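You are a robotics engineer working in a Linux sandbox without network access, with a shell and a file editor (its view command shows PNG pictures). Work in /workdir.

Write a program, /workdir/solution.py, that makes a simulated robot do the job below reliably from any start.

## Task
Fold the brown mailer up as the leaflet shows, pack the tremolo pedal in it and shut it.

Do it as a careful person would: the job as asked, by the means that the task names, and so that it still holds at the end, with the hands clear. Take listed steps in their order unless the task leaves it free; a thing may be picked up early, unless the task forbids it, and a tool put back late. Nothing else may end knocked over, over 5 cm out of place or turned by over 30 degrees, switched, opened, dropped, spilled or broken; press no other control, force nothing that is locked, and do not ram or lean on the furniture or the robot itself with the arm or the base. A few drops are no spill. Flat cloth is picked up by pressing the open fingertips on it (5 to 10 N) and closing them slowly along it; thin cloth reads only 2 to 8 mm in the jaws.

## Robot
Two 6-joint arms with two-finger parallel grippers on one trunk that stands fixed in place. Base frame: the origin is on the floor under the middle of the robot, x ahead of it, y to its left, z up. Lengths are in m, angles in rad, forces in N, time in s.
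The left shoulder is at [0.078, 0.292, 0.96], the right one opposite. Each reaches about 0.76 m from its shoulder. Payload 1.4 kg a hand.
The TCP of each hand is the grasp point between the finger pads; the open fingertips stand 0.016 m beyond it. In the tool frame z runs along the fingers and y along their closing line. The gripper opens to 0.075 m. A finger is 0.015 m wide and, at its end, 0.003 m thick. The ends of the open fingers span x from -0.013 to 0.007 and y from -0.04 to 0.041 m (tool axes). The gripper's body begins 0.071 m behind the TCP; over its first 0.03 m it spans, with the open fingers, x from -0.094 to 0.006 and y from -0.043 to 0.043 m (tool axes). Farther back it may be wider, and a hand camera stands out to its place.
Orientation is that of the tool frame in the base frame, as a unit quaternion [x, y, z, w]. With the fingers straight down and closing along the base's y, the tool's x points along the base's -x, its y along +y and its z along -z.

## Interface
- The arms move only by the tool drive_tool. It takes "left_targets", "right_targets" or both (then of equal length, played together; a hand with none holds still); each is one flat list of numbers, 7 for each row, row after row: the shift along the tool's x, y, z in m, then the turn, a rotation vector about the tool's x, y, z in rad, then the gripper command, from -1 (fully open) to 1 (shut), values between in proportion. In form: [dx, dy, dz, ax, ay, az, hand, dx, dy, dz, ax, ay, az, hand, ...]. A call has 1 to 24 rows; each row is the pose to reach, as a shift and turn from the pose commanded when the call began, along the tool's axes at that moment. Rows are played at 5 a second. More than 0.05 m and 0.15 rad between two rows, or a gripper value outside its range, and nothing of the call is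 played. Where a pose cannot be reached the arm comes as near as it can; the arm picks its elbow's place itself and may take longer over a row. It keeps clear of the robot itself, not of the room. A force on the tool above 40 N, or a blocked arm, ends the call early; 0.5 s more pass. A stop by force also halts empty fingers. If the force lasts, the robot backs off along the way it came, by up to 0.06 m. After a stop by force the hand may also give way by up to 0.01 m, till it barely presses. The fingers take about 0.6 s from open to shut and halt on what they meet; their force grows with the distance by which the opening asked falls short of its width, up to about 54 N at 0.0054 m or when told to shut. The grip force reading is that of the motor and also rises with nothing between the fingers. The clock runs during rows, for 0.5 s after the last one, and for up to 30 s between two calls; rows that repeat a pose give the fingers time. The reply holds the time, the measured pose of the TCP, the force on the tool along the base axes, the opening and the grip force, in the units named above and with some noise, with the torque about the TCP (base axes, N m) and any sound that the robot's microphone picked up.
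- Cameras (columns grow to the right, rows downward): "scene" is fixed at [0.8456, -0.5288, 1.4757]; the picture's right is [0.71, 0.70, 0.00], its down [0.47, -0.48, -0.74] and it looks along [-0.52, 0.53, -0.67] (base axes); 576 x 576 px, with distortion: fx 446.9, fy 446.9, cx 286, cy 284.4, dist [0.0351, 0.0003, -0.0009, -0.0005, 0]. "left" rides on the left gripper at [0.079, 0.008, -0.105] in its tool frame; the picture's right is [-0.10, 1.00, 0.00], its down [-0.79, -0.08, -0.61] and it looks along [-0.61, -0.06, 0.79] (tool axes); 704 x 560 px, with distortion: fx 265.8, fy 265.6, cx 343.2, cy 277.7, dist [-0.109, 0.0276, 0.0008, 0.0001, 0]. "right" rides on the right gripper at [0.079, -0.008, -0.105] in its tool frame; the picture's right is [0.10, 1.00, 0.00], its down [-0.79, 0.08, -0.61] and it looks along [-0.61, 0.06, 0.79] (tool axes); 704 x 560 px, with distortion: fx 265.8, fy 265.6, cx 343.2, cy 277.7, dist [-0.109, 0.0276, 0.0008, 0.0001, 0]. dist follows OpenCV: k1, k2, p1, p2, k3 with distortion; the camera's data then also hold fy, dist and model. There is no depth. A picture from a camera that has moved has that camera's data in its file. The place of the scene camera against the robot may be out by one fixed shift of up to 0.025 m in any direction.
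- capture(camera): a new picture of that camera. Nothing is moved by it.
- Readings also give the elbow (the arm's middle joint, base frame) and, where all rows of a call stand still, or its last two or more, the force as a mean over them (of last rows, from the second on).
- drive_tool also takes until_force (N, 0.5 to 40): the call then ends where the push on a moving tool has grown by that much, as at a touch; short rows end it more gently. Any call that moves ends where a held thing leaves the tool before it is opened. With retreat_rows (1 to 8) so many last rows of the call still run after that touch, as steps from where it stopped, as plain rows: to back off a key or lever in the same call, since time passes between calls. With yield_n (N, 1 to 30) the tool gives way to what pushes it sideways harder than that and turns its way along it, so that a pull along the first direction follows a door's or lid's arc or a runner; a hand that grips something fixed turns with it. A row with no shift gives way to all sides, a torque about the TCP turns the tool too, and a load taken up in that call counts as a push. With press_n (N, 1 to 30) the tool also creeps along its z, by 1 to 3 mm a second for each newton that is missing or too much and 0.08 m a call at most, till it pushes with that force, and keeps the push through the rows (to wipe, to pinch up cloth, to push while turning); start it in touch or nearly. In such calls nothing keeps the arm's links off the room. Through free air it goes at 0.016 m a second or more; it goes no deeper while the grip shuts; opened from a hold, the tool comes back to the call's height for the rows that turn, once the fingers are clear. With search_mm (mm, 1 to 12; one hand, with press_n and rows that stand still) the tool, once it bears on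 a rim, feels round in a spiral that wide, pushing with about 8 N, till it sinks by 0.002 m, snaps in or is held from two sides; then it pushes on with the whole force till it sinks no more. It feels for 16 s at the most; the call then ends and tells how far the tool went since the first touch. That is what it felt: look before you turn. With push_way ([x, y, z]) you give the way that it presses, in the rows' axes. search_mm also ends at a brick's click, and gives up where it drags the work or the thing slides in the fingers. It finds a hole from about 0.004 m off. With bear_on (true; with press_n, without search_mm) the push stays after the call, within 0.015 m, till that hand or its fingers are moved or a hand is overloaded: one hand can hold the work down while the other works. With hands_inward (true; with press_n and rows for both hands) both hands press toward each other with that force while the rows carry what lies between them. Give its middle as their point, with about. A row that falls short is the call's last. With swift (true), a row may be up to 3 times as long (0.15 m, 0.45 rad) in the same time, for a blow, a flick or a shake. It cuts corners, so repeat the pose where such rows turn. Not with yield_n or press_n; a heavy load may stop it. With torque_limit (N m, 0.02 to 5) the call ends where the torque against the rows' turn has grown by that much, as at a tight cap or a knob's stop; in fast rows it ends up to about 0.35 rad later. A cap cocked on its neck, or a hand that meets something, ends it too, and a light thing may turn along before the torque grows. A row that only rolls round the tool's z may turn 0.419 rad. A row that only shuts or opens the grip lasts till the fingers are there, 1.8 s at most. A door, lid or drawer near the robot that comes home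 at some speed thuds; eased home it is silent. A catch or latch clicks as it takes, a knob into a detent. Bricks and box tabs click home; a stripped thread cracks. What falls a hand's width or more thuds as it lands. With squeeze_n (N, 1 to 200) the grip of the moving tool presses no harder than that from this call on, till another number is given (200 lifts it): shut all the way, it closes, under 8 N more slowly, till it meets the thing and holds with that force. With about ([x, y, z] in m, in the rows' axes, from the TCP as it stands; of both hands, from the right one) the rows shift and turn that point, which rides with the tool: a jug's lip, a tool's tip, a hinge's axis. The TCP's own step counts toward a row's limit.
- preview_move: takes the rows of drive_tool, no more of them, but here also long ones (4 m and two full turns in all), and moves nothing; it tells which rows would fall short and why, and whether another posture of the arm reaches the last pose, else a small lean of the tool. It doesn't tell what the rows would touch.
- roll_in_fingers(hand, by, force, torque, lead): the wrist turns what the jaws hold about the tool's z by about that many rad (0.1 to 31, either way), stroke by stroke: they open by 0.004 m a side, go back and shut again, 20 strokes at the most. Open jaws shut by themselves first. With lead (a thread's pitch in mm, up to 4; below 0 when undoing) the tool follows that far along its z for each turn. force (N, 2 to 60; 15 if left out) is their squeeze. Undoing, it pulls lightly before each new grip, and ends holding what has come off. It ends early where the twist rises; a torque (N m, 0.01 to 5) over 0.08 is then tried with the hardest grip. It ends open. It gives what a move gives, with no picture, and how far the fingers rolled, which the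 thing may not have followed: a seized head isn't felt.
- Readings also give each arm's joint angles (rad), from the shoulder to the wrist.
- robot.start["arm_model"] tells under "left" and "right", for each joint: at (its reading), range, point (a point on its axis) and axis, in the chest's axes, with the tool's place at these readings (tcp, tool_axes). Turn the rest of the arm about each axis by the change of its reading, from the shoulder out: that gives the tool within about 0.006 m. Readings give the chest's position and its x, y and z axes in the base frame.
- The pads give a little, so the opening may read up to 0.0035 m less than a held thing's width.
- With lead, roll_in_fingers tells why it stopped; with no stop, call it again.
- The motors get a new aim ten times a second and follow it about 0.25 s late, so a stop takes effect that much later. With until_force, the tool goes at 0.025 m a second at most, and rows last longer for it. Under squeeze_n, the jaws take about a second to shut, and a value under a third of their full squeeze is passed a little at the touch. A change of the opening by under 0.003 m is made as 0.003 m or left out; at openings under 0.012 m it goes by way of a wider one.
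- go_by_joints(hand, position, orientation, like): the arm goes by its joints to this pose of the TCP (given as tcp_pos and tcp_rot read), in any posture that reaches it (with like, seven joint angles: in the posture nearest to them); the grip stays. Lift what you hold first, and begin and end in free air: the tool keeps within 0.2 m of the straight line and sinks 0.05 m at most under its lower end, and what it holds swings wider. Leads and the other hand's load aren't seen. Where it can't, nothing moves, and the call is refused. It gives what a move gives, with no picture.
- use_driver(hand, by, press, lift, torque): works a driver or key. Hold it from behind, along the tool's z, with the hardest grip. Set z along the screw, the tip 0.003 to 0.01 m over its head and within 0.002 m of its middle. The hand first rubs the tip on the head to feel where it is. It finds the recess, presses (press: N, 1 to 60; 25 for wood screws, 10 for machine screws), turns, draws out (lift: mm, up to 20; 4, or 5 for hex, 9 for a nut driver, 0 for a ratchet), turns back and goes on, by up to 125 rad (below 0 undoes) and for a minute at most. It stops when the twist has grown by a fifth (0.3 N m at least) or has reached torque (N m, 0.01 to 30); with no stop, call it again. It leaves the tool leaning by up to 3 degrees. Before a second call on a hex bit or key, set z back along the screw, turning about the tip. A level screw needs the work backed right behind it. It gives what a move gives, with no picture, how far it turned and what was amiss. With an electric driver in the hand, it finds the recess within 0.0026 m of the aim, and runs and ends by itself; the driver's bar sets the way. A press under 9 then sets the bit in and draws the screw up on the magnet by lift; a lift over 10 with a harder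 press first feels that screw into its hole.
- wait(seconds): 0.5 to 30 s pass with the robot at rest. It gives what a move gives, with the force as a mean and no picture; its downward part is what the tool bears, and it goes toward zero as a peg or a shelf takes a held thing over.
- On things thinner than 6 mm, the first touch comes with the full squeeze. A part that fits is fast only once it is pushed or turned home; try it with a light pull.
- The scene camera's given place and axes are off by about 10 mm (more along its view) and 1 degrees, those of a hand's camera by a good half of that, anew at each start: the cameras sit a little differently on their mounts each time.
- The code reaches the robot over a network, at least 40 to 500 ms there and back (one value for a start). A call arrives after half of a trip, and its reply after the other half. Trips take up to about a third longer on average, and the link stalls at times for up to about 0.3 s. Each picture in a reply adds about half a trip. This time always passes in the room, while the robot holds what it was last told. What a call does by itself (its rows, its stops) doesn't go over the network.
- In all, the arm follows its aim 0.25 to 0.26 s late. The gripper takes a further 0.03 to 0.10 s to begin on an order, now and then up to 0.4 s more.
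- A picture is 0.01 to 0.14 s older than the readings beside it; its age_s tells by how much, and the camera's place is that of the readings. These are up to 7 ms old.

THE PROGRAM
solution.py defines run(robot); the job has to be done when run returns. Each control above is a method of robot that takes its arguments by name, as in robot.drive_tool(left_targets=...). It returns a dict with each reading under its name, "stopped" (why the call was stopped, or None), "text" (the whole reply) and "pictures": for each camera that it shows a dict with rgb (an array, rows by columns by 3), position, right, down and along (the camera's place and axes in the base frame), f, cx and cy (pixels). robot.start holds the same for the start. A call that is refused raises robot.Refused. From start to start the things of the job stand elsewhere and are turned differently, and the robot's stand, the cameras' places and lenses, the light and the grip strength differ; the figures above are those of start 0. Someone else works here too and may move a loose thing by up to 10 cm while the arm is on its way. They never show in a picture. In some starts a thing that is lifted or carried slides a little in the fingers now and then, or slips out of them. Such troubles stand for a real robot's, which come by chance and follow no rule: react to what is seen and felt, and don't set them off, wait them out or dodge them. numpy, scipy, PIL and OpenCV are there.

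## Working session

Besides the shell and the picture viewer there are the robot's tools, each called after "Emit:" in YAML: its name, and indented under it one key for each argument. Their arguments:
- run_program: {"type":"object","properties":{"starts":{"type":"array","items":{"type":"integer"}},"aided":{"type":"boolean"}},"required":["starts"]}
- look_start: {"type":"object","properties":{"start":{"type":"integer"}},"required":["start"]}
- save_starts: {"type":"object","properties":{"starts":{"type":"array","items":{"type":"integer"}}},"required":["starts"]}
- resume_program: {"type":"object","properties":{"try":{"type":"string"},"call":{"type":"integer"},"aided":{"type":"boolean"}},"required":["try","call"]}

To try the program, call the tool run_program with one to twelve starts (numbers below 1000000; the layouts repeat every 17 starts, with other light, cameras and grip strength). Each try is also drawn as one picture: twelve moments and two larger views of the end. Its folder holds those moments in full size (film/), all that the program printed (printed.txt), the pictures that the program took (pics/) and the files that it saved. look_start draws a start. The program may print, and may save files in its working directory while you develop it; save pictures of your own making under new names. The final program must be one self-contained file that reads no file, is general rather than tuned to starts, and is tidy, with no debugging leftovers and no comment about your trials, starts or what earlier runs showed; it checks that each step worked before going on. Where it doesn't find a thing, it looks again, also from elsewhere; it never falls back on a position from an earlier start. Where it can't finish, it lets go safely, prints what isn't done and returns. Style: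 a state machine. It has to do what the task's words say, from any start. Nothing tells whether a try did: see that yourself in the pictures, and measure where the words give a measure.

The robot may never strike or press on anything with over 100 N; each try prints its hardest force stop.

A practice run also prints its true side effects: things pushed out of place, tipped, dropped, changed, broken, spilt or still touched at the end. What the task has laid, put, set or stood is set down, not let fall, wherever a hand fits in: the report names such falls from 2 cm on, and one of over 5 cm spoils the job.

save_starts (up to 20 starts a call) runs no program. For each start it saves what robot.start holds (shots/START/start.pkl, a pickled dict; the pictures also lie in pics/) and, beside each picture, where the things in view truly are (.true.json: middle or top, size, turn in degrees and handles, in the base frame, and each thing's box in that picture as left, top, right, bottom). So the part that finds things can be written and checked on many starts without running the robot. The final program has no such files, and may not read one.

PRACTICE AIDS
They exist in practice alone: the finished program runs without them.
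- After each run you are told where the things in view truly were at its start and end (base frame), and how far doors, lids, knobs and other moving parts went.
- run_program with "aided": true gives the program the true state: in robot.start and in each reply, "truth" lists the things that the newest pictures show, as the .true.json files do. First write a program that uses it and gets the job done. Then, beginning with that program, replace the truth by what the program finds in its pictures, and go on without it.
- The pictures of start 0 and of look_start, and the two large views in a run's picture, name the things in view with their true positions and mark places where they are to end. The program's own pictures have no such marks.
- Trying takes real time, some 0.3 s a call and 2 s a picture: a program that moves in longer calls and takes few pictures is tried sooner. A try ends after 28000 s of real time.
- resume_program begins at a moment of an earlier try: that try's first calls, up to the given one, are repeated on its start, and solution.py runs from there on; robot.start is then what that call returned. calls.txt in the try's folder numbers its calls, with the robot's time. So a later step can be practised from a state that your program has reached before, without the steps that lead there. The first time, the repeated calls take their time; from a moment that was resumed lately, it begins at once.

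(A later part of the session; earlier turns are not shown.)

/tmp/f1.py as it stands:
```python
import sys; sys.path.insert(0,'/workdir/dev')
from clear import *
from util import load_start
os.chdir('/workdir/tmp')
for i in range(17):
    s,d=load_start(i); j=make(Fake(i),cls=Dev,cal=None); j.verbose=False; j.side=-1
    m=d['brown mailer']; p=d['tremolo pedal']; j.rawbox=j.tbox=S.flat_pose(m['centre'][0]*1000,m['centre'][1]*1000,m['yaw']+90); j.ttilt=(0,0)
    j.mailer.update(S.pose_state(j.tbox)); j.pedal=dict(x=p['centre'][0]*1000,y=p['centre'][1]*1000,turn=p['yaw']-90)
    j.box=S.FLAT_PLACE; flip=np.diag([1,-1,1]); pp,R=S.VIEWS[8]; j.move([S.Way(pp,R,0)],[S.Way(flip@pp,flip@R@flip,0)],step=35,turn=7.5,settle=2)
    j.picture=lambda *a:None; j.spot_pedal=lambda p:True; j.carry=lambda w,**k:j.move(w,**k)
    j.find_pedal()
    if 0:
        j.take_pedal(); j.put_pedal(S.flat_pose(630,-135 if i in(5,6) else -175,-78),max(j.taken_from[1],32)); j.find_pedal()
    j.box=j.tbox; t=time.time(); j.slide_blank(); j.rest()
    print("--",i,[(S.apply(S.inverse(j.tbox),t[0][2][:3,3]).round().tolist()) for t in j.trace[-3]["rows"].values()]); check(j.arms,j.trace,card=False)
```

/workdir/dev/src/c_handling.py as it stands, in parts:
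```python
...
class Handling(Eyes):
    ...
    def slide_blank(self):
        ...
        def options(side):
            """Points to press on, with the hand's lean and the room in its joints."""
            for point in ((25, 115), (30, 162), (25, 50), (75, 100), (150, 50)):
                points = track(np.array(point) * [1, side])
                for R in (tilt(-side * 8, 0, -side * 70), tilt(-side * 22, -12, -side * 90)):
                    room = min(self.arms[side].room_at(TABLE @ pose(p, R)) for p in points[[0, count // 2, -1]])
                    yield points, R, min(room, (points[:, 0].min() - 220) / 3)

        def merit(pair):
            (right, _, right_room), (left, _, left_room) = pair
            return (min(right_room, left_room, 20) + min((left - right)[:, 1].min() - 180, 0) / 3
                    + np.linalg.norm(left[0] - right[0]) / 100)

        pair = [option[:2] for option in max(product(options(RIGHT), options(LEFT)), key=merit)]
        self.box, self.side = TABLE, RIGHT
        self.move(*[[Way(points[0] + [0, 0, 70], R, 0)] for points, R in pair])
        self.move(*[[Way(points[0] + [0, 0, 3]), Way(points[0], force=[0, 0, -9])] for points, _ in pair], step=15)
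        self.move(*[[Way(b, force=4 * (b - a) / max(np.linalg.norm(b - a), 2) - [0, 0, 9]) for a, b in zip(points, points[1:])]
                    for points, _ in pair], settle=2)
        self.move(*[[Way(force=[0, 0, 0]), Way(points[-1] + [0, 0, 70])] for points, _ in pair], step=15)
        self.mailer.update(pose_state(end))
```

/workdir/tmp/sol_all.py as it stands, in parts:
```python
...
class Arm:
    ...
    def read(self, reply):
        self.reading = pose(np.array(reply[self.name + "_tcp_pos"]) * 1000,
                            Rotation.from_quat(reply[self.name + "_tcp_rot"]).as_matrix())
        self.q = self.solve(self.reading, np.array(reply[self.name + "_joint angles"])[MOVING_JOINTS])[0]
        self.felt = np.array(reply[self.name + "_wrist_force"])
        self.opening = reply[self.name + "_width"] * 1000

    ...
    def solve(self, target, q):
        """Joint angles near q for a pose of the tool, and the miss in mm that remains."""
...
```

```bash
cd /workdir; sed -i 's/j.spot_pedal=lambda p:True/j.spot_pedal=lambda:True/' /tmp/f1.py; python3 /tmp/f1.py 2>&1 | tail -50 | cut -c1-160; python3 /tmp/l1.py 079_start3 | tail -3
```

```text
-- 0 [[32.0, -165.0, 3.0], [35.0, 159.0, 3.0]]
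1 <module> r j4 7
-- 1 [[28.0, -161.0, 3.0], [36.0, 163.0, 3.0]]
-- 2 [[36.0, -163.0, 3.0], [28.0, 161.0, 3.0]]
-- 3 [[27.0, -166.0, 3.0], [151.0, 44.0, 3.0]]
3 slide_blan r j4 4; r miss -12; cmd r j4 4
4 slide_blan r j4 2; r miss -2; cmd r j4 2; r j3 -5; cmd r j3 -5
6 slide_blan r j3 -54; cmd r j3 -55
7 slide_blan r j3 -54; cmd r j3 -55
8 rest r j3 -52; cmd r j3 -52
-- 4 [[29.0, -162.0, 3.0], [80.0, 99.0, 3.0]]
-- 5 [[34.0, -165.0, 3.0], [28.0, 159.0, 3.0]]
4 slide_blan l.f10 leaflet -28; l.plate leaflet -32; l.cam leaflet -29; l.f11 leaflet -22; l.f-10 leaflet -26; l.f-11 leaflet -13; l.stalk leaflet -11; l.m5 lea
5 slide_blan l.f10 leaflet -25; l.f11 leaflet -19; l.f-10 leaflet -23; l.f-11 leaflet -10; l.plate leaflet -29; l.stalk leaflet -8; l.cam leaflet -25; l.m5 leaf
-- 6 [[25.0, -166.0, 3.0], [28.0, 158.0, 3.0]]
-- 7 [[30.0, -163.0, 3.0], [80.0, 98.0, 3.0]]
-- 8 [[31.0, -162.0, 3.0], [36.0, 162.0, 3.0]]
1 <module> r j4 7
-- 9 [[26.0, -166.0, 3.0], [76.0, 95.0, 3.0]]
-- 10 [[25.0, -165.0, 3.0], [151.0, 44.0, 3.0]]
-- 11 [[28.0, -166.0, 3.0], [28.0, 111.0, 3.0]]
-- 12 [[25.0, -165.0, 3.0], [151.0, 44.0, 3.0]]
-- 13 [[28.0, -167.0, 3.0], [33.0, 157.0, 3.0]]
-- 14 [[27.0, -163.0, 3.0], [153.0, 45.0, 3.0]]
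-- 15 [[33.0, -160.0, 3.0], [33.0, 164.0, 3.0]]
-- 16 [[27.0, -165.0, 3.0], [152.0, 44.0, 3.0]]
start3 27 wing  210 0.89 [0, 2, 0] lw91/90 1.3s
start3 30 wing  186 0.83 [0, -4, 0] rw0/90 1.6s
start3 31 lid  465 0.90 [-1, -3, 0] L96/91 T81/89 2.0s
```

```bash
cd /workdir; sed -e 's/for i in range(17)/for i in (3,10,12)/' /tmp/f1.py > /tmp/f3.py; cat >> /tmp/f3.py <<'E'
    a=j.arms[-1]; q=j.trace[1]['now']['right'][0]; print(np.degrees(a.limits).round().T.tolist())
    for t in j.trace[2:5]:
        for r in t['rows']['right'][::2]:
            q,m=a.solve(r[0],q); print(t['call'],r[0][:3,3].round(),np.degrees(q).round(),round(m,1))
    break
E
python3 /tmp/f3.py
```

```text
-- 3 [[27.0, -166.0, 3.0], [151.0, 44.0, 3.0]]
3 slide_blan r j4 4; r miss -12; cmd r j4 4
4 slide_blan r j4 2; r miss -2; cmd r j4 2; r j3 -5; cmd r j3 -5
6 slide_blan r j3 -54; cmd r j3 -55
7 slide_blan r j3 -54; cmd r j3 -55
8 rest r j3 -52; cmd r j3 -52
[[-148.0, -88.0, 2.0, -88.0, 2.0, -118.0], [173.0, 118.0, 175.0, 88.0, 178.0, 118.0]]
3 [ 488. -121.  935.] [21. 40. 60. 65. 89. 15.] 0.0
3 [471. -81. 914.] [27. 43. 60. 63. 88.  8.] 0.0
3 [454. -40. 893.] [32. 47. 58. 63. 87.  1.] 0.0
3 [437.   1. 871.] [38. 53. 52. 65. 86. -6.] 0.0
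3 [420.  42. 850.] [ 43.  62.  40.  70.  85. -14.] 0.0
3 [399.  79. 827.] [ 48.  76.  17.  81.  85. -21.] 0.0
4 [400.  80. 815.] [ 48.  75.  23.  77.  85. -21.] 0.0
4 [403.  83. 788.] [ 48.  77.  24.  73.  85. -21.] 0.0
4 [403.  83. 762.] [ 48.  77.  30.  67.  85. -21.] 0.0
4 [401.  81. 753.] [ 48.  78.  30.  66.  85. -22.] 0.0
6 [404.  68. 749.] [ 48.  76.  34.  65.  86. -22.] 0.0
6 [411.  47. 749.] [ 46.  73.  41.  63.  87. -24.] 0.0
6 [416.  28. 750.] [ 44.  69.  49.  59.  87. -26.] 0.0
6 [421.  10. 750.] [ 42.  66.  54.  57.  87. -28.] 0.0
6 [425.  -7. 750.] [ 40.  64.  59.  54.  87. -30.] 0.0
6 [429. -24. 751.] [ 38.  62.  63.  53.  86. -32.] 0.0
6 [432. -40. 751.] [ 37.  60.  67.  51.  86. -33.] 0.0
6 [434. -56. 751.] [ 35.  58.  70.  50.  86. -35.] 0.0
6 [436. -71. 751.] [ 33.  57.  73.  48.  86. -37.] 0.0
6 [437. -85. 752.] [ 32.  55.  76.  47.  86. -38.] 0.0
6 [438. -98. 752.] [ 30.  54.  78.  46.  86. -40.] 0.0
6 [ 438. -110.  752.] [ 29.  53.  80.  45.  86. -41.] 0.0
```

```bash
cd /workdir; python3 - <<'E'
p='/workdir/dev/src/c_handling.py'; s=open(p).read()
s=s.replace("for p in points[[0, count // 2, -1]])","for p in (points[0] + [0, 0, 70], points[count // 2], points[-1]))")
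s=s.replace("Way(points[0] + [0, 0, 70], R, 0)","Way(points[0] + [0, 0, 45], R, 0)")
open(p,'w').write(s)
E
python3 /tmp/f1.py 2>&1 | tail -50 | cut -c1-160 | grep -v leaflet
```

```text
-- 0 [[32.0, -165.0, 3.0], [35.0, 159.0, 3.0]]
1 <module> r j4 7
-- 1 [[28.0, -161.0, 3.0], [36.0, 163.0, 3.0]]
-- 2 [[36.0, -163.0, 3.0], [28.0, 161.0, 3.0]]
-- 3 [[27.0, -166.0, 3.0], [151.0, 44.0, 3.0]]
-- 4 [[29.0, -162.0, 3.0], [80.0, 99.0, 3.0]]
-- 5 [[34.0, -165.0, 3.0], [28.0, 159.0, 3.0]]
-- 6 [[25.0, -166.0, 3.0], [28.0, 158.0, 3.0]]
-- 7 [[30.0, -163.0, 3.0], [80.0, 98.0, 3.0]]
-- 8 [[31.0, -162.0, 3.0], [36.0, 162.0, 3.0]]
1 <module> r j4 7
-- 9 [[26.0, -166.0, 3.0], [76.0, 95.0, 3.0]]
-- 10 [[25.0, -165.0, 3.0], [151.0, 44.0, 3.0]]
-- 11 [[28.0, -166.0, 3.0], [28.0, 111.0, 3.0]]
-- 12 [[25.0, -165.0, 3.0], [151.0, 44.0, 3.0]]
-- 13 [[28.0, -167.0, 3.0], [33.0, 157.0, 3.0]]
-- 14 [[27.0, -163.0, 3.0], [153.0, 45.0, 3.0]]
-- 15 [[33.0, -160.0, 3.0], [33.0, 164.0, 3.0]]
-- 16 [[27.0, -165.0, 3.0], [152.0, 44.0, 3.0]]
```

Emit:
run_program:
  starts: [17,18,19,21,22,23,25,27,28,29,31,33]
  aided: true

```text
start 17: the program ran to its end; ended at 967 s after 372 calls; force stops 1, the hardest at 40 N; side effects: none; picture: runs/080_start17/film.png
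truly, at the start (base frame, m): brown mailer middle [0.336, 0.085, 0.741], turned -75.0 degrees; tremolo pedal middle [0.665, -0.064, 0.756], turned 35.0 degrees; brown mailer inside top [0.34, 0.087, 0.743], turned -75.0 degrees; brown mailer right inner wall middle [0.383, -0.085, 0.741], turned to -0.0 degrees (shut 90.0, open 0.0); brown mailer right front ear middle [0.292, -0.031, 0.741], turned to -0.0 degrees (shut 90.0, open 0.0); brown mailer right wall top middle [0.375, -0.054, 0.741], turned to -0.0 degrees (shut 90.0, open 0.0); brown mailer right outer wall middle [0.366, -0.023, 0.741], turned to -0.0 degrees (shut 90.0, open 0.0); brown mailer right back ear middle [0.434, 0.009, 0.741], turned to 0.0 degrees (shut 90.0, open 0.0); brown mailer front wall middle [0.264, 0.066, 0.741], turned to 0.0 degrees (shut 90.0, open 0.0); brown mailer left outer wall middle [0.307, 0.194, 0.741], turned to -0.0 degrees (shut 90.0, open 0.0); brown mailer left wall top middle [0.298, 0.225, 0.741], turned to -0.0 degrees (shut 90.0, open 0.0); brown mailer left front ear middle [0.239, 0.162, 0.741], turned to -0.0 degrees (shut 90.0, open 0.0); brown mailer left inner wall middle [0.29, 0.256, 0.741], turned to -0.0 degrees (shut 90.0, open 0.0); brown mailer left back ear middle [0.381, 0.201, 0.741], turned to 0.0 degrees (shut 90.0, open 0.0); brown mailer back wall middle [0.409, 0.106, 0.741], turned to -0.0 degrees (shut 90.0, open 0.0); brown mailer right lid wing middle [0.505, 0.035, 0.741], turned to 0.0 degrees (shut 90.0, open 0.0)
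truly, at the end (base frame, m): brown mailer right wall top middle [0.43, -0.09, 0.8], turned to 82.4 degrees (shut 90.0, open 0.0); brown mailer left wall top middle [0.458, 0.068, 0.8], turned to 83.8 degrees (shut 90.0, open 0.0); brown mailer right outer wall middle [0.43, -0.093, 0.771], turned to 89.6 degrees (shut 90.0, open 0.0); brown mailer left outer wall middle [0.458, 0.071, 0.771], turned to 89.5 degrees (shut 90.0, open 0.0); brown mailer right lid wing middle [0.433, -0.082, 0.777], turned to 89.6 degrees (shut 90.0, open 0.0); brown mailer right inner wall middle [0.431, -0.086, 0.772], turned to 96.8 degrees (shut 90.0, open 0.0); brown mailer left lid wing middle [0.458, 0.06, 0.777], turned to 89.0 degrees (shut 90.0, open 0.0); brown mailer left inner wall middle [0.457, 0.064, 0.772], turned to 95.4 degrees (shut 90.0, open 0.0); brown mailer left front ear middle [0.431, 0.073, 0.769], turned to 89.4 degrees (shut 90.0, open 0.0); brown mailer lid middle [0.444, -0.011, 0.798], turned to 90.8 degrees (shut 90.0, open 0.0); brown mailer tuck flap middle [0.401, -0.004, 0.771], turned to 88.8 degrees (shut 90.0, open 0.0); brown mailer front wall middle [0.398, -0.003, 0.77], turned to 89.1 degrees (shut 90.0, open 0.0); brown mailer back wall middle [0.489, -0.019, 0.771], turned to 91.3 degrees (shut 90.0, open 0.0); mailer leaflet middle [0.632, 0.458, 0.873], turned -43.0 degrees; green mini plug middle [0.761, -0.062, 0.754], turned -45.0 degrees; green mini plug middle [0.786, -0.088, 0.754], turned -45.0 degrees
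truly, parts that move: brown mailer right inner wall turns from 90 (shut) to 0 (open) degrees: -0 at the start, -0 to 110.2 on the way, 96.8 at the end; brown mailer right front ear turns from 90 (shut) to 0 (open) degrees: -0 at the start, -42.5 to 163.4 on the way, 89.4 at the end; brown mailer right wall top turns from 90 (shut) to 0 (open) degrees: -0 at the start, -0.5 to 98.4 on the way, 82.4 at the end; brown mailer right outer wall turns from 90 (shut) to 0 (open) degrees: -0 at the start, -0.1 to 90.5 on the way, 89.6 at the end; brown mailer right back ear turns from 90 (shut) to 0 (open) degrees: 0 at the start, -36.1 to 164.9 on the way, 89.4 at the end; brown mailer front wall turns from 90 (shut) to 0 (open) degrees: 0 at the start, 0 to 150.4 on the way, 89.1 at the end; brown mailer left outer wall turns from 90 (shut) to 0 (open) degrees: -0 at the start, -0.6 to 90.5 on the way, 89.5 at the end; brown mailer left wall top turns from 90 (shut) to 0 (open) degrees: -0 at the start, -0.3 to 98.8 on the way, 83.8 at the end

start 18: the program ran to its end; ended at 904 s after 349 calls; force stops 0; side effects: none; picture: runs/080_start18/film.png
truly, at the start (base frame, m): brown mailer middle [0.377, 0.016, 0.741], turned -55.0 degrees; tremolo pedal middle [0.612, -0.065, 0.756], turned 121.0 degrees; brown mailer inside top [0.38, 0.018, 0.743], turned -55.0 degrees; brown mailer left back ear middle [0.38, 0.14, 0.741], turned to 0.0 degrees (shut 90.0, open 0.0); brown mailer left wall top middle [0.294, 0.135, 0.741], turned to -0.0 degrees (shut 90.0, open 0.0); brown mailer left outer wall middle [0.313, 0.108, 0.741], turned to -0.0 degrees (shut 90.0, open 0.0); brown mailer left lid wing middle [0.446, 0.177, 0.741], turned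 to 0.0 degrees (shut 90.0, open 0.0); brown mailer left inner wall middle [0.276, 0.16, 0.741], turned to -0.0 degrees (shut 90.0, open 0.0); brown mailer back wall middle [0.439, 0.059, 0.741], turned to -0.0 degrees (shut 90.0, open 0.0); brown mailer left front ear middle [0.259, 0.055, 0.741], turned to -0.0 degrees (shut 90.0, open 0.0); brown mailer lid middle [0.5, 0.101, 0.741], turned to -0.0 degrees (shut 90.0, open 0.0); brown mailer right front ear middle [0.374, -0.109, 0.741], turned to -0.0 degrees (shut 90.0, open 0.0); brown mailer tuck flap middle [0.557, 0.141, 0.741], turned to -0.0 degrees (shut 90.0, open 0.0); brown mailer front wall middle [0.315, -0.027, 0.741], turned to 0.0 degrees (shut 90.0, open 0.0); brown mailer right outer wall middle [0.441, -0.077, 0.741], turned to -0.0 degrees (shut 90.0, open 0.0); brown mailer right back ear middle [0.495, -0.024, 0.741], turned to 0.0 degrees (shut 90.0, open 0.0)
truly, at the end (base frame, m): brown mailer right wall top middle [0.438, -0.064, 0.8], turned to 81.8 degrees (shut 90.0, open 0.0); brown mailer left wall top middle [0.445, 0.097, 0.8], turned to 80.6 degrees (shut 90.0, open 0.0); brown mailer right outer wall middle [0.438, -0.067, 0.771], turned to 89.6 degrees (shut 90.0, open 0.0); brown mailer left outer wall middle [0.445, 0.1, 0.771], turned to 89.6 degrees (shut 90.0, open 0.0); brown mailer right inner wall middle [0.438, -0.06, 0.772], turned to 97.4 degrees (shut 90.0, open 0.0); brown mailer right lid wing middle [0.44, -0.055, 0.777], turned to 90.5 degrees (shut 90.0, open 0.0); brown mailer left inner wall middle [0.445, 0.093, 0.772], turned to 98.6 degrees (shut 90.0, open 0.0); brown mailer left lid wing middle [0.446, 0.088, 0.777], turned to 90.8 degrees (shut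 90.0, open 0.0); brown mailer lid middle [0.442, 0.016, 0.798], turned to 91.2 degrees (shut 90.0, open 0.0); brown mailer back wall middle [0.487, 0.014, 0.771], turned to 91.2 degrees (shut 90.0, open 0.0); brown mailer tuck flap middle [0.398, 0.018, 0.77], turned to 88.4 degrees (shut 90.0, open 0.0); brown mailer front wall middle [0.395, 0.019, 0.77], turned to 89.2 degrees (shut 90.0, open 0.0); mailer leaflet middle [0.736, 0.276, 0.873], turned -55.0 degrees; green mini plug middle [0.761, -0.133, 0.754], turned -45.0 degrees; green mini plug middle [0.786, -0.158, 0.754], turned -45.0 degrees; yellow mini plug middle [0.81, -0.182, 0.754], turned -45.0 degrees
truly, parts that move: brown mailer left back ear turns from 90 (shut) to 0 (open) degrees: 0 at the start, -29.3 to 168.1 on the way, 89.4 at the end; brown mailer left wall top turns from 90 (shut) to 0 (open) degrees: -0 at the start, -0.2 to 98.9 on the way, 80.6 at the end; brown mailer left outer wall turns from 90 (shut) to 0 (open) degrees: -0 at the start, -0 to 90.5 on the way, 89.6 at the end; brown mailer left lid wing turns from 90 (shut) to 0 (open) degrees: 0 at the start, -9.3 to 139.2 on the way, 90.8 at the end; brown mailer left inner wall turns from 90 (shut) to 0 (open) degrees: -0 at the start, -0.1 to 110.4 on the way, 98.6 at the end; brown mailer back wall turns from 90 (shut) to 0 (open) degrees: -0 at the start, -0 to 147.3 on the way, 91.2 at the end; brown mailer left front ear turns from 90 (shut) to 0 (open) degrees: -0 at the start, -36.4 to 163.3 on the way, 89.4 at the end; brown mailer lid turns from 90 (shut) to 0 (open) degrees: -0 at the start, -8.6 to 91.5 on the way, 91.2 at the end

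start 19: the program ran to its end; ended at 330 s after 138 calls; force stops 0; side effects: none; picture: runs/080_start19/film.png
truly, at the start (base frame, m): brown mailer middle [0.364, 0.123, 0.741], turned -122.0 degrees; tremolo pedal middle [0.457, -0.13, 0.756], turned 81.0 degrees; brown mailer inside top [0.367, 0.12, 0.743], turned -122.0 degrees; brown mailer front wall middle [0.3, 0.162, 0.741], turned to 0.0 degrees (shut 90.0, open 0.0); brown mailer left front ear middle [0.354, 0.246, 0.741], turned to -0.0 degrees (shut 90.0, open 0.0); brown mailer left outer wall middle [0.423, 0.218, 0.741], turned to -0.0 degrees (shut 90.0, open 0.0); brown mailer left wall top middle [0.44, 0.246, 0.741], turned to -0.0 degrees (shut 90.0, open 0.0); brown mailer back wall middle [0.428, 0.083, 0.741], turned to -0.0 degrees (shut 90.0, open 0.0); brown mailer left back ear middle [0.48, 0.168, 0.741], turned to 0.0 degrees (shut 90.0, open 0.0); brown mailer left inner wall middle [0.457, 0.272, 0.741], turned to -0.0 degrees (shut 90.0, open 0.0); brown mailer right front ear middle [0.248, 0.077, 0.741], turned to -0.0 degrees (shut 90.0, open 0.0); brown mailer right outer wall middle [0.304, 0.027, 0.741], turned to -0.0 degrees (shut 90.0, open 0.0); brown mailer right back ear middle [0.374, -0.001, 0.741], turned to 0.0 degrees (shut 90.0, open 0.0); brown mailer right wall top middle [0.287, 0.0, 0.741], turned to -0.0 degrees (shut 90.0, open 0.0); brown mailer lid middle [0.491, 0.044, 0.741], turned to -0.0 degrees (shut 90.0, open 0.0); brown mailer left lid wing middle [0.54, 0.123, 0.741], turned to 0.0 degrees (shut 90.0, open 0.0)
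truly, at the end (base frame, m): brown mailer middle [0.357, 0.067, 0.741], turned -79.0 degrees; tremolo pedal middle [0.607, -0.163, 0.756], turned 13.0 degrees; brown mailer inside top [0.361, 0.067, 0.743], turned -79.0 degrees; brown mailer left lid wing middle [0.4, 0.168, 0.843], turned to 26.0 degrees (shut 90.0, open 0.0); brown mailer left inner wall middle [0.322, 0.239, 0.742], turned to 0.3 degrees (shut 90.0, open 0.0); brown mailer left wall top middle [0.328, 0.209, 0.742], turned to -0.3 degrees (shut 90.0, open 0.0); brown mailer right lid wing middle [0.445, -0.01, 0.841], turned to -1.3 degrees (shut 90.0, open 0.0); brown mailer left back ear middle [0.393, 0.176, 0.767], turned to -11.4 degrees (shut 90.0, open 0.0); brown mailer left outer wall middle [0.335, 0.177, 0.742], turned to 0.1 degrees (shut 90.0, open 0.0); brown mailer right inner wall middle [0.392, -0.106, 0.742], turned to 0.2 degrees (shut 90.0, open 0.0); brown mailer right wall top middle [0.386, -0.075, 0.742], turned to -0.2 degrees (shut 90.0, open 0.0); brown mailer left front ear middle [0.265, 0.15, 0.742], turned to 0.2 degrees (shut 90.0, open 0.0); brown mailer right back ear middle [0.432, -0.02, 0.767], turned to -11.6 degrees (shut 90.0, open 0.0); brown mailer right outer wall middle [0.379, -0.044, 0.742], turned to 0.0 degrees (shut 90.0, open 0.0); brown mailer right front ear middle [0.304, -0.046, 0.742], turned to 0.1 degrees (shut 90.0, open 0.0); brown mailer lid middle [0.427, 0.081, 0.842], turned to -0.4 degrees (shut 90.0, open 0.0)
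truly, parts that move: brown mailer front wall turns from 90 (shut) to 0 (open) degrees: 0 at the start, 0 to 0.2 on the way, 0.2 at the end; brown mailer left front ear turns from 90 (shut) to 0 (open) degrees: -0 at the start, -0 to 0.2 on the way, 0.2 at the end; brown mailer left outer wall turns from 90 (shut) to 0 (open) degrees: -0 at the start, -0 to 0.3 on the way, 0.1 at the end; brown mailer left wall top turns from 90 (shut) to 0 (open) degrees: -0 at the start, -0.5 to -0 on the way, -0.3 at the end; brown mailer back wall turns from 90 (shut) to 0 (open) degrees: -0 at the start, -0 to 147.4 on the way, 76.4 at the end; brown mailer left back ear turns from 90 (shut) to 0 (open) degrees: 0 at the start, -29.9 to 0.2 on the way, -11.4 at the end; brown mailer left inner wall turns from 90 (shut) to 0 (open) degrees: -0 at the start, -0 to 0.6 on the way, 0.3 at the end; brown mailer right front ear turns from 90 (shut) to 0 (open) degrees: -0 at the start, -0 to 0.1 on the way, 0.1 at the end

start 21: the program ran to its end; ended at 163 s after 85 calls; force stops 0; side effects: none; picture: runs/080_start21/film.png
truly, at the start (base frame, m): brown mailer middle [0.359, -0.012, 0.741], turned -40.0 degrees; tremolo pedal middle [0.608, -0.187, 0.756], turned 25.0 degrees; brown mailer inside top [0.361, -0.009, 0.743], turned -40.0 degrees; brown mailer left outer wall middle [0.272, 0.059, 0.741], turned to -0.0 degrees (shut 90.0, open 0.0); brown mailer left wall top middle [0.247, 0.08, 0.741], turned to -0.0 degrees (shut 90.0, open 0.0); brown mailer left inner wall middle [0.223, 0.1, 0.741], turned to -0.0 degrees (shut 90.0, open 0.0); brown mailer left back ear middle [0.329, 0.108, 0.741], turned to 0.0 degrees (shut 90.0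, open 0.0); brown mailer left front ear middle [0.235, -0.006, 0.741], turned to -0.0 degrees (shut 90.0, open 0.0); brown mailer back wall middle [0.407, 0.046, 0.741], turned to -0.0 degrees (shut 90.0, open 0.0); brown mailer front wall middle [0.311, -0.07, 0.741], turned to 0.0 degrees (shut 90.0, open 0.0); brown mailer left lid wing middle [0.382, 0.162, 0.741], turned to 0.0 degrees (shut 90.0, open 0.0); brown mailer right front ear middle [0.389, -0.133, 0.741], turned to -0.0 degrees (shut 90.0, open 0.0); brown mailer lid middle [0.454, 0.103, 0.741], turned to -0.0 degrees (shut 90.0, open 0.0); brown mailer right outer wall middle [0.446, -0.084, 0.741], turned to -0.0 degrees (shut 90.0, open 0.0); brown mailer right wall top middle [0.47, -0.105, 0.741], turned to -0.0 degrees (shut 90.0, open 0.0); brown mailer right back ear middle [0.483, -0.019, 0.741], turned to 0.0 degrees (shut 90.0, open 0.0)
truly, at the end (base frame, m): brown mailer middle [0.394, 0.054, 0.742], turned -77.0 degrees; tremolo pedal middle [0.608, -0.187, 0.756], turned 25.0 degrees; brown mailer inside top [0.398, 0.055, 0.743], turned -77.0 degrees; brown mailer left inner wall middle [0.355, 0.226, 0.742], turned to 0.2 degrees (shut 90.0, open 0.0); brown mailer right inner wall middle [0.434, -0.117, 0.742], turned to 0.2 degrees (shut 90.0, open 0.0); brown mailer left wall top middle [0.362, 0.196, 0.742], turned to -0.2 degrees (shut 90.0, open 0.0); brown mailer right wall top middle [0.427, -0.087, 0.742], turned to -0.3 degrees (shut 90.0, open 0.0); brown mailer left outer wall middle [0.369, 0.164, 0.742], turned to 0.0 degrees (shut 90.0, open 0.0); brown mailer right outer wall middle [0.42, -0.055, 0.742], turned to 0.0 degrees (shut 90.0, open 0.0); brown mailer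 left back ear middle [0.444, 0.169, 0.742], turned to 0.1 degrees (shut 90.0, open 0.0); brown mailer right front ear middle [0.345, -0.06, 0.742], turned to -0.0 degrees (shut 90.0, open 0.0); brown mailer left front ear middle [0.3, 0.135, 0.742], turned to 0.2 degrees (shut 90.0, open 0.0); brown mailer right back ear middle [0.489, -0.026, 0.742], turned to 0.0 degrees (shut 90.0, open 0.0); brown mailer left lid wing middle [0.519, 0.179, 0.742], turned to 0.3 degrees (shut 90.0, open 0.0); tremolo rate knob middle [0.584, -0.198, 0.777], turned to 140.0 degrees (shut 0.0, open 270.0); brown mailer right lid wing middle [0.561, -0.002, 0.742], turned to 0.0 degrees (shut 90.0, open 0.0)
truly, parts that move: brown mailer left outer wall turns from 90 (shut) to 0 (open) degrees: -0 at the start, -0.2 to -0 on the way, 0 at the end; brown mailer left wall top turns from 90 (shut) to 0 (open) degrees: -0 at the start, -0.4 to -0 on the way, -0.2 at the end; brown mailer left inner wall turns from 90 (shut) to 0 (open) degrees: -0 at the start, -0 to 0.5 on the way, 0.2 at the end; brown mailer left back ear turns from 90 (shut) to 0 (open) degrees: 0 at the start, -0.1 to 0.1 on the way, 0.1 at the end; brown mailer left front ear turns from 90 (shut) to 0 (open) degrees: -0 at the start, -0 to 0.2 on the way, 0.2 at the end; brown mailer back wall turns from 90 (shut) to 0 (open) degrees: -0 at the start, -0.2 to -0 on the way, -0.1 at the end; brown mailer front wall turns from 90 (shut) to 0 (open) degrees: 0 at the start, 0 to 0.3 on the way, 0.3 at the end; brown mailer left lid wing turns from 90 (shut) to 0 (open) degrees: 0 at the start, 0 to 0.3 on the way, 0.3 at the end

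start 22: the program ran to its end; ended at 165 s after 88 calls; force stops 0; side effects: none; picture: runs/080_start22/film.png
truly, at the start (base frame, m): brown mailer middle [0.411, 0.191, 0.741], turned -114.0 degrees; tremolo pedal middle [0.455, -0.17, 0.756], turned 24.0 degrees; brown mailer inside top [0.415, 0.189, 0.743], turned -114.0 degrees; brown mailer left front ear middle [0.384, 0.312, 0.741], turned to -0.0 degrees (shut 90.0, open 0.0); brown mailer left outer wall middle [0.457, 0.294, 0.741], turned to -0.0 degrees (shut 90.0, open 0.0); brown mailer front wall middle [0.342, 0.221, 0.741], turned to 0.0 degrees (shut 90.0, open 0.0); brown mailer left wall top middle [0.47, 0.324, 0.741], turned to -0.0 degrees (shut 90.0, open 0.0); brown mailer left inner wall middle [0.482, 0.353, 0.741], turned to -0.0 degrees (shut 90.0, open 0.0); brown mailer right inner wall middle [0.341, 0.03, 0.741], turned to -0.0 degrees (shut 90.0, open 0.0); brown mailer left back ear middle [0.519, 0.253, 0.741], turned to 0.0 degrees (shut 90.0, open 0.0); brown mailer right wall top middle [0.353, 0.058, 0.741], turned to -0.0 degrees (shut 90.0, open 0.0); brown mailer back wall middle [0.481, 0.161, 0.741], turned to -0.0 degrees (shut 90.0, open 0.0); brown mailer right outer wall middle [0.366, 0.088, 0.741], turned to -0.0 degrees (shut 90.0, open 0.0); brown mailer right front ear middle [0.303, 0.129, 0.741], turned to -0.0 degrees (shut 90.0, open 0.0); tremolo rate knob middle [0.431, -0.181, 0.777], turned to 140.0 degrees (shut 0.0, open 270.0); brown mailer right back ear middle [0.439, 0.07, 0.741], turned to 0.0 degrees (shut 90.0, open 0.0)
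truly, at the end (base frame, m): brown mailer middle [0.383, 0.067, 0.742], turned -84.0 degrees; tremolo pedal middle [0.612, -0.158, 0.756], turned 12.0 degrees; brown mailer inside top [0.387, 0.068, 0.743], turned -84.0 degrees; brown mailer right inner wall middle [0.403, -0.108, 0.742], turned to 0.3 degrees (shut 90.0, open 0.0); brown mailer right wall top middle [0.399, -0.077, 0.742], turned to -0.3 degrees (shut 90.0, open 0.0); brown mailer right back ear middle [0.467, -0.024, 0.742], turned to 0.2 degrees (shut 90.0, open 0.0); brown mailer right outer wall middle [0.395, -0.045, 0.742], turned to 0.0 degrees (shut 90.0, open 0.0); brown mailer left lid wing middle [0.52, 0.176, 0.742], turned to 0.1 degrees (shut 90.0, open 0.0); brown mailer left back ear middle [0.445, 0.175, 0.742], turned to 0.2 degrees (shut 90.0, open 0.0); tremolo rate knob middle [0.586, -0.164, 0.777], turned to 140.0 degrees (shut 0.0, open 270.0); brown mailer right lid wing middle [0.541, -0.008, 0.742], turned to 0.1 degrees (shut 90.0, open 0.0); brown mailer right front ear middle [0.321, -0.04, 0.742], turned to 0.0 degrees (shut 90.0, open 0.0); brown mailer left inner wall middle [0.363, 0.242, 0.742], turned to 0.3 degrees (shut 90.0, open 0.0); brown mailer left wall top middle [0.366, 0.211, 0.742], turned to -0.3 degrees (shut 90.0, open 0.0); brown mailer left outer wall middle [0.37, 0.179, 0.742], turned to 0.1 degrees (shut 90.0, open 0.0); tremolo footswitch middle [0.639, -0.151, 0.778], slid to -0.0 (shut 0.0, open 0.003)
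truly, parts that move: brown mailer left front ear turns from 90 (shut) to 0 (open) degrees: -0 at the start, -0 to -0 on the way, 0 at the end; brown mailer left outer wall turns from 90 (shut) to 0 (open) degrees: -0 at the start, -0.1 to 0.1 on the way, 0.1 at the end; brown mailer front wall turns from 90 (shut) to 0 (open) degrees: 0 at the start, 0 to 0.2 on the way, 0.2 at the end; brown mailer left wall top turns from 90 (shut) to 0 (open) degrees: -0 at the start, -0.3 to 0.4 on the way, -0.3 at the end; brown mailer left inner wall turns from 90 (shut) to 0 (open) degrees: -0 at the start, -0 to 0.5 on the way, 0.3 at the end; brown mailer right inner wall turns from 90 (shut) to 0 (open) degrees: -0 at the start, -0 to 0.3 on the way, 0.3 at the end; brown mailer left back ear turns from 90 (shut) to 0 (open) degrees: 0 at the start, 0 to 0.2 on the way, 0.2 at the end; brown mailer right wall top turns from 90 (shut) to 0 (open) degrees: -0 at the start, -0.3 to -0 on the way, -0.3 at the end

start 23: the program ran to its end; ended at 594 s after 257 calls; force stops 2, the hardest at 41 N; side effects: none; picture: runs/080_start23/film.png
truly, at the start (base frame, m): brown mailer middle [0.429, 0.17, 0.741], turned -67.0 degrees; tremolo pedal middle [0.464, -0.172, 0.756], turned 69.0 degrees; brown mailer inside top [0.433, 0.172, 0.743], turned -67.0 degrees; brown mailer left front ear middle [0.322, 0.232, 0.741], turned to -0.0 degrees (shut 90.0, open 0.0); brown mailer left outer wall middle [0.385, 0.273, 0.741], turned to -0.0 degrees (shut 90.0, open 0.0); brown mailer front wall middle [0.36, 0.14, 0.741], turned to 0.0 degrees (shut 90.0, open 0.0); brown mailer left wall top middle [0.372, 0.303, 0.741], turned to -0.0 degrees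 (shut 90.0, open 0.0); brown mailer left inner wall middle [0.359, 0.332, 0.741], turned to -0.0 degrees (shut 90.0, open 0.0); brown mailer left back ear middle [0.457, 0.291, 0.741], turned to 0.0 degrees (shut 90.0, open 0.0); brown mailer right front ear middle [0.401, 0.049, 0.741], turned to -0.0 degrees (shut 90.0, open 0.0); brown mailer back wall middle [0.499, 0.2, 0.741], turned to -0.0 degrees (shut 90.0, open 0.0); tremolo footswitch middle [0.472, -0.145, 0.778], slid to -0.0 (shut 0.0, open 0.003); brown mailer right outer wall middle [0.474, 0.067, 0.741], turned to -0.0 degrees (shut 90.0, open 0.0); tremolo rate knob middle [0.455, -0.196, 0.777], turned to 140.0 degrees (shut 0.0, open 270.0); brown mailer left lid wing middle [0.529, 0.315, 0.741], turned to 0.0 degrees (shut 90.0, open 0.0); brown mailer right back ear middle [0.537, 0.108, 0.741], turned to 0.0 degrees (shut 90.0, open 0.0)
truly, at the end (base frame, m): brown mailer middle [0.433, 0.008, 0.741], turned -93.0 degrees; tremolo pedal middle [0.623, -0.158, 0.756], turned 10.0 degrees; brown mailer inside top [0.437, 0.008, 0.743], turned -93.0 degrees; brown mailer left wall top middle [0.44, 0.128, 0.79], turned to 28.4 degrees (shut 90.0, open 0.0); brown mailer right lid wing middle [0.474, -0.087, 0.844], turned to -0.9 degrees (shut 90.0, open 0.0); brown mailer left inner wall middle [0.438, 0.105, 0.809], turned to 66.8 degrees (shut 90.0, open 0.0); brown mailer left lid wing middle [0.484, 0.098, 0.844], turned to -3.5 degrees (shut 90.0, open 0.0); brown mailer right wall top middle [0.429, -0.072, 0.8], turned to 88.5 degrees (shut 90.0, open 0.0); brown mailer left outer wall middle [0.439, 0.109, 0.764], turned to 51.6 degrees (shut 90.0, open 0.0); brown mailer right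 outer wall middle [0.429, -0.075, 0.771], turned to 89.5 degrees (shut 90.0, open 0.0); brown mailer left front ear middle [0.411, 0.088, 0.769], turned to 93.4 degrees (shut 90.0, open 0.0); brown mailer right inner wall middle [0.429, -0.068, 0.772], turned to 90.8 degrees (shut 90.0, open 0.0); brown mailer left back ear middle [0.463, 0.084, 0.769], turned to 95.4 degrees (shut 90.0, open 0.0); brown mailer right back ear middle [0.455, -0.073, 0.769], turned to 89.4 degrees (shut 90.0, open 0.0); brown mailer lid middle [0.478, 0.006, 0.844], turned to -0.7 degrees (shut 90.0, open 0.0); brown mailer tuck flap middle [0.478, 0.006, 0.915], turned to -0.0 degrees (shut 90.0, open 0.0)
truly, parts that move: brown mailer left front ear turns from 90 (shut) to 0 (open) degrees: -0 at the start, -33.2 to 163.4 on the way, 93.4 at the end; brown mailer left outer wall turns from 90 (shut) to 0 (open) degrees: -0 at the start, -0.1 to 90.5 on the way, 51.6 at the end; brown mailer front wall turns from 90 (shut) to 0 (open) degrees: 0 at the start, 0 to 148.1 on the way, 90.8 at the end; brown mailer left wall top turns from 90 (shut) to 0 (open) degrees: -0 at the start, -0.2 to 98.8 on the way, 28.4 at the end; brown mailer left inner wall turns from 90 (shut) to 0 (open) degrees: -0 at the start, -0.1 to 115.4 on the way, 66.8 at the end; brown mailer left back ear turns from 90 (shut) to 0 (open) degrees: 0 at the start, -28.7 to 167.9 on the way, 95.4 at the end; brown mailer right front ear turns from 90 (shut) to 0 (open) degrees: -0 at the start, -33.2 to 162.9 on the way, 89.4 at the end; brown mailer back wall turns from 90 (shut) to 0 (open) degrees: -0 at the start, -0 to 147.1 on the way, 91.1 at the end

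start 25: the program ran to its end; ended at 466 s after 196 calls; force stops 1, the hardest at 40 N; side effects: none; picture: runs/080_start25/film.png
truly, at the start (base frame, m): brown mailer middle [0.331, 0.025, 0.741], turned -62.0 degrees; tremolo pedal middle [0.61, -0.123, 0.756], turned 150.0 degrees; brown mailer inside top [0.335, 0.027, 0.743], turned -62.0 degrees; brown mailer right front ear middle [0.314, -0.098, 0.741], turned to -0.0 degrees (shut 90.0, open 0.0); brown mailer right outer wall middle [0.385, -0.074, 0.741], turned to -0.0 degrees (shut 90.0, open 0.0); brown mailer right wall top middle [0.4, -0.102, 0.741], turned to -0.0 degrees (shut 90.0, open 0.0); brown mailer right inner wall middle [0.415, -0.13, 0.741], turned to -0.0 degrees (shut 90.0, open 0.0); brown mailer front wall middle [0.265, -0.011, 0.741], turned to 0.0 degrees (shut 90.0, open 0.0); brown mailer left outer wall middle [0.278, 0.124, 0.741], turned to -0.0 degrees (shut 90.0, open 0.0); brown mailer left wall top middle [0.262, 0.152, 0.741], turned to -0.0 degrees (shut 90.0, open 0.0); brown mailer left back ear middle [0.349, 0.148, 0.741], turned to 0.0 degrees (shut 90.0, open 0.0); brown mailer left inner wall middle [0.247, 0.18, 0.741], turned to -0.0 degrees (shut 90.0, open 0.0); brown mailer right back ear middle [0.444, -0.028, 0.741], turned to 0.0 degrees (shut 90.0, open 0.0); brown mailer left front ear middle [0.219, 0.078, 0.741], turned to -0.0 degrees (shut 90.0, open 0.0); brown mailer left lid wing middle [0.418, 0.178, 0.741], turned to 0.0 degrees (shut 90.0, open 0.0); brown mailer back wall middle [0.398, 0.061, 0.741], turned to -0.0 degrees (shut 90.0, open 0.0)
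truly, at the end (base frame, m): brown mailer middle [0.4, 0.078, 0.741], turned -79.0 degrees; tremolo pedal middle [0.622, -0.17, 0.756], turned -168.0 degrees; brown mailer inside top [0.404, 0.079, 0.743], turned -79.0 degrees; brown mailer left lid wing middle [0.423, 0.176, 0.844], turned to 19.5 degrees (shut 90.0, open 0.0); brown mailer right lid wing middle [0.466, -0.004, 0.844], turned to -1.1 degrees (shut 90.0, open 0.0); brown mailer right wall top middle [0.416, -0.001, 0.799], turned to 92.0 degrees (shut 90.0, open 0.0); brown mailer left inner wall middle [0.365, 0.251, 0.742], turned to -0.0 degrees (shut 90.0, open 0.0); brown mailer right outer wall middle [0.417, -0.004, 0.771], turned to 89.5 degrees (shut 90.0, open 0.0); brown mailer left wall top middle [0.372, 0.22, 0.742], turned to -0.2 degrees (shut 90.0, open 0.0); brown mailer right inner wall middle [0.415, 0.003, 0.771], turned to 87.3 degrees (shut 90.0, open 0.0); brown mailer left front ear middle [0.329, 0.164, 0.769], turned to -18.6 degrees (shut 90.0, open 0.0); brown mailer left back ear middle [0.432, 0.186, 0.769], turned to -14.0 degrees (shut 90.0, open 0.0); brown mailer right back ear middle [0.443, 0.005, 0.769], turned to 89.4 degrees (shut 90.0, open 0.0); brown mailer left outer wall middle [0.378, 0.188, 0.742], turned to 0.3 degrees (shut 90.0, open 0.0); brown mailer lid middle [0.447, 0.087, 0.844], turned to 0.7 degrees (shut 90.0, open 0.0); brown mailer tuck flap middle [0.448, 0.087, 0.915], turned to -0.0 degrees (shut 90.0, open 0.0)
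truly, parts that move: brown mailer right front ear turns from 90 (shut) to 0 (open) degrees: -0 at the start, -37.2 to 162.5 on the way, 89.4 at the end; brown mailer right outer wall turns from 90 (shut) to 0 (open) degrees: -0 at the start, -0 to 90.4 on the way, 89.5 at the end; brown mailer right wall top turns from 90 (shut) to 0 (open) degrees: -0 at the start, -0.3 to 98 on the way, 92 at the end; brown mailer right inner wall turns from 90 (shut) to 0 (open) degrees: -0 at the start, -0 to 111.1 on the way, 87.3 at the end; brown mailer front wall turns from 90 (shut) to 0 (open) degrees: 0 at the start, 0 to 149 on the way, 90.3 at the end; brown mailer left outer wall turns from 90 (shut) to 0 (open) degrees: -0 at the start, -0.1 to 0.8 on the way, 0.3 at the end; brown mailer left wall top turns from 90 (shut) to 0 (open) degrees: -0 at the start, -0.3 to -0 on the way, -0.2 at the end; brown mailer left back ear turns from 90 (shut) to 0 (open) degrees: 0 at the start, -37.7 to 0.2 on the way, -14 at the end

start 27: the program ran to its end; ended at 306 s after 147 calls; force stops 1, the hardest at 40 N; side effects: none; picture: runs/080_start27/film.png
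truly, at the start (base frame, m): brown mailer middle [0.306, 0.101, 0.741], turned -16.0 degrees; tremolo pedal middle [0.53, -0.048, 0.756], turned 173.0 degrees; brown mailer inside top [0.307, 0.105, 0.743], turned -16.0 degrees; brown mailer back wall middle [0.327, 0.174, 0.741], turned to -0.0 degrees (shut 90.0, open 0.0); brown mailer left back ear middle [0.23, 0.199, 0.741], turned to 0.0 degrees (shut 90.0, open 0.0); brown mailer lid middle [0.347, 0.245, 0.741], turned to -0.0 degrees (shut 90.0, open 0.0); brown mailer left outer wall middle [0.198, 0.131, 0.741], turned to -0.0 degrees (shut 90.0, open 0.0); brown mailer left lid wing middle [0.257, 0.27, 0.741], turned to 0.0 degrees (shut 90.0, open 0.0); brown mailer right back ear middle [0.422, 0.145, 0.741], turned to 0.0 degrees (shut 90.0, open 0.0); brown mailer left wall top middle [0.167, 0.14, 0.741], turned to -0.0 degrees (shut 90.0, open 0.0); brown mailer front wall middle [0.286, 0.029, 0.741], turned to 0.0 degrees (shut 90.0, open 0.0); brown mailer right outer wall middle [0.415, 0.071, 0.741], turned to -0.0 degrees (shut 90.0, open 0.0); brown mailer left front ear middle [0.19, 0.057, 0.741], turned to -0.0 degrees (shut 90.0, open 0.0); brown mailer right lid wing middle [0.436, 0.22, 0.741], turned to 0.0 degrees (shut 90.0, open 0.0); brown mailer left inner wall middle [0.136, 0.149, 0.741], turned to -0.0 degrees (shut 90.0, open 0.0); brown mailer tuck flap middle [0.365, 0.312, 0.741], turned to -0.0 degrees (shut 90.0, open 0.0)
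truly, at the end (base frame, m): brown mailer middle [0.376, 0.071, 0.741], turned -73.0 degrees; tremolo pedal middle [0.614, -0.176, 0.756], turned -168.0 degrees; brown mailer inside top [0.38, 0.072, 0.743], turned -73.0 degrees; brown mailer left lid wing middle [0.399, 0.174, 0.844], turned to 20.5 degrees (shut 90.0, open 0.0); brown mailer right wall top middle [0.418, -0.067, 0.742], turned to -0.5 degrees (shut 90.0, open 0.0); brown mailer right outer wall middle [0.409, -0.036, 0.742], turned to 0.4 degrees (shut 90.0, open 0.0); brown mailer right inner wall middle [0.427, -0.097, 0.742], turned to 0.5 degrees (shut 90.0, open 0.0); brown mailer right front ear middle [0.334, -0.046, 0.742], turned to 0.4 degrees (shut 90.0, open 0.0); brown mailer right lid wing middle [0.46, 0.0, 0.843], turned to -1.4 degrees (shut 90.0, open 0.0); brown mailer right back ear middle [0.457, -0.008, 0.768], turned to -14.5 degrees (shut 90.0, open 0.0); brown mailer left back ear middle [0.4, 0.182, 0.768], turned to -14.5 degrees (shut 90.0, open 0.0); brown mailer left inner wall middle [0.325, 0.24, 0.742], turned to 0.1 degrees (shut 90.0, open 0.0); brown mailer left wall top middle [0.334, 0.21, 0.742], turned to -0.2 degrees (shut 90.0, open 0.0); brown mailer left outer wall middle [0.344, 0.179, 0.742], turned to 0.2 degrees (shut 90.0, open 0.0); brown mailer front wall middle [0.304, 0.05, 0.742], turned to 0.3 degrees (shut 90.0, open 0.0); brown mailer lid middle [0.433, 0.088, 0.844], turned to -0.3 degrees (shut 90.0, open 0.0)
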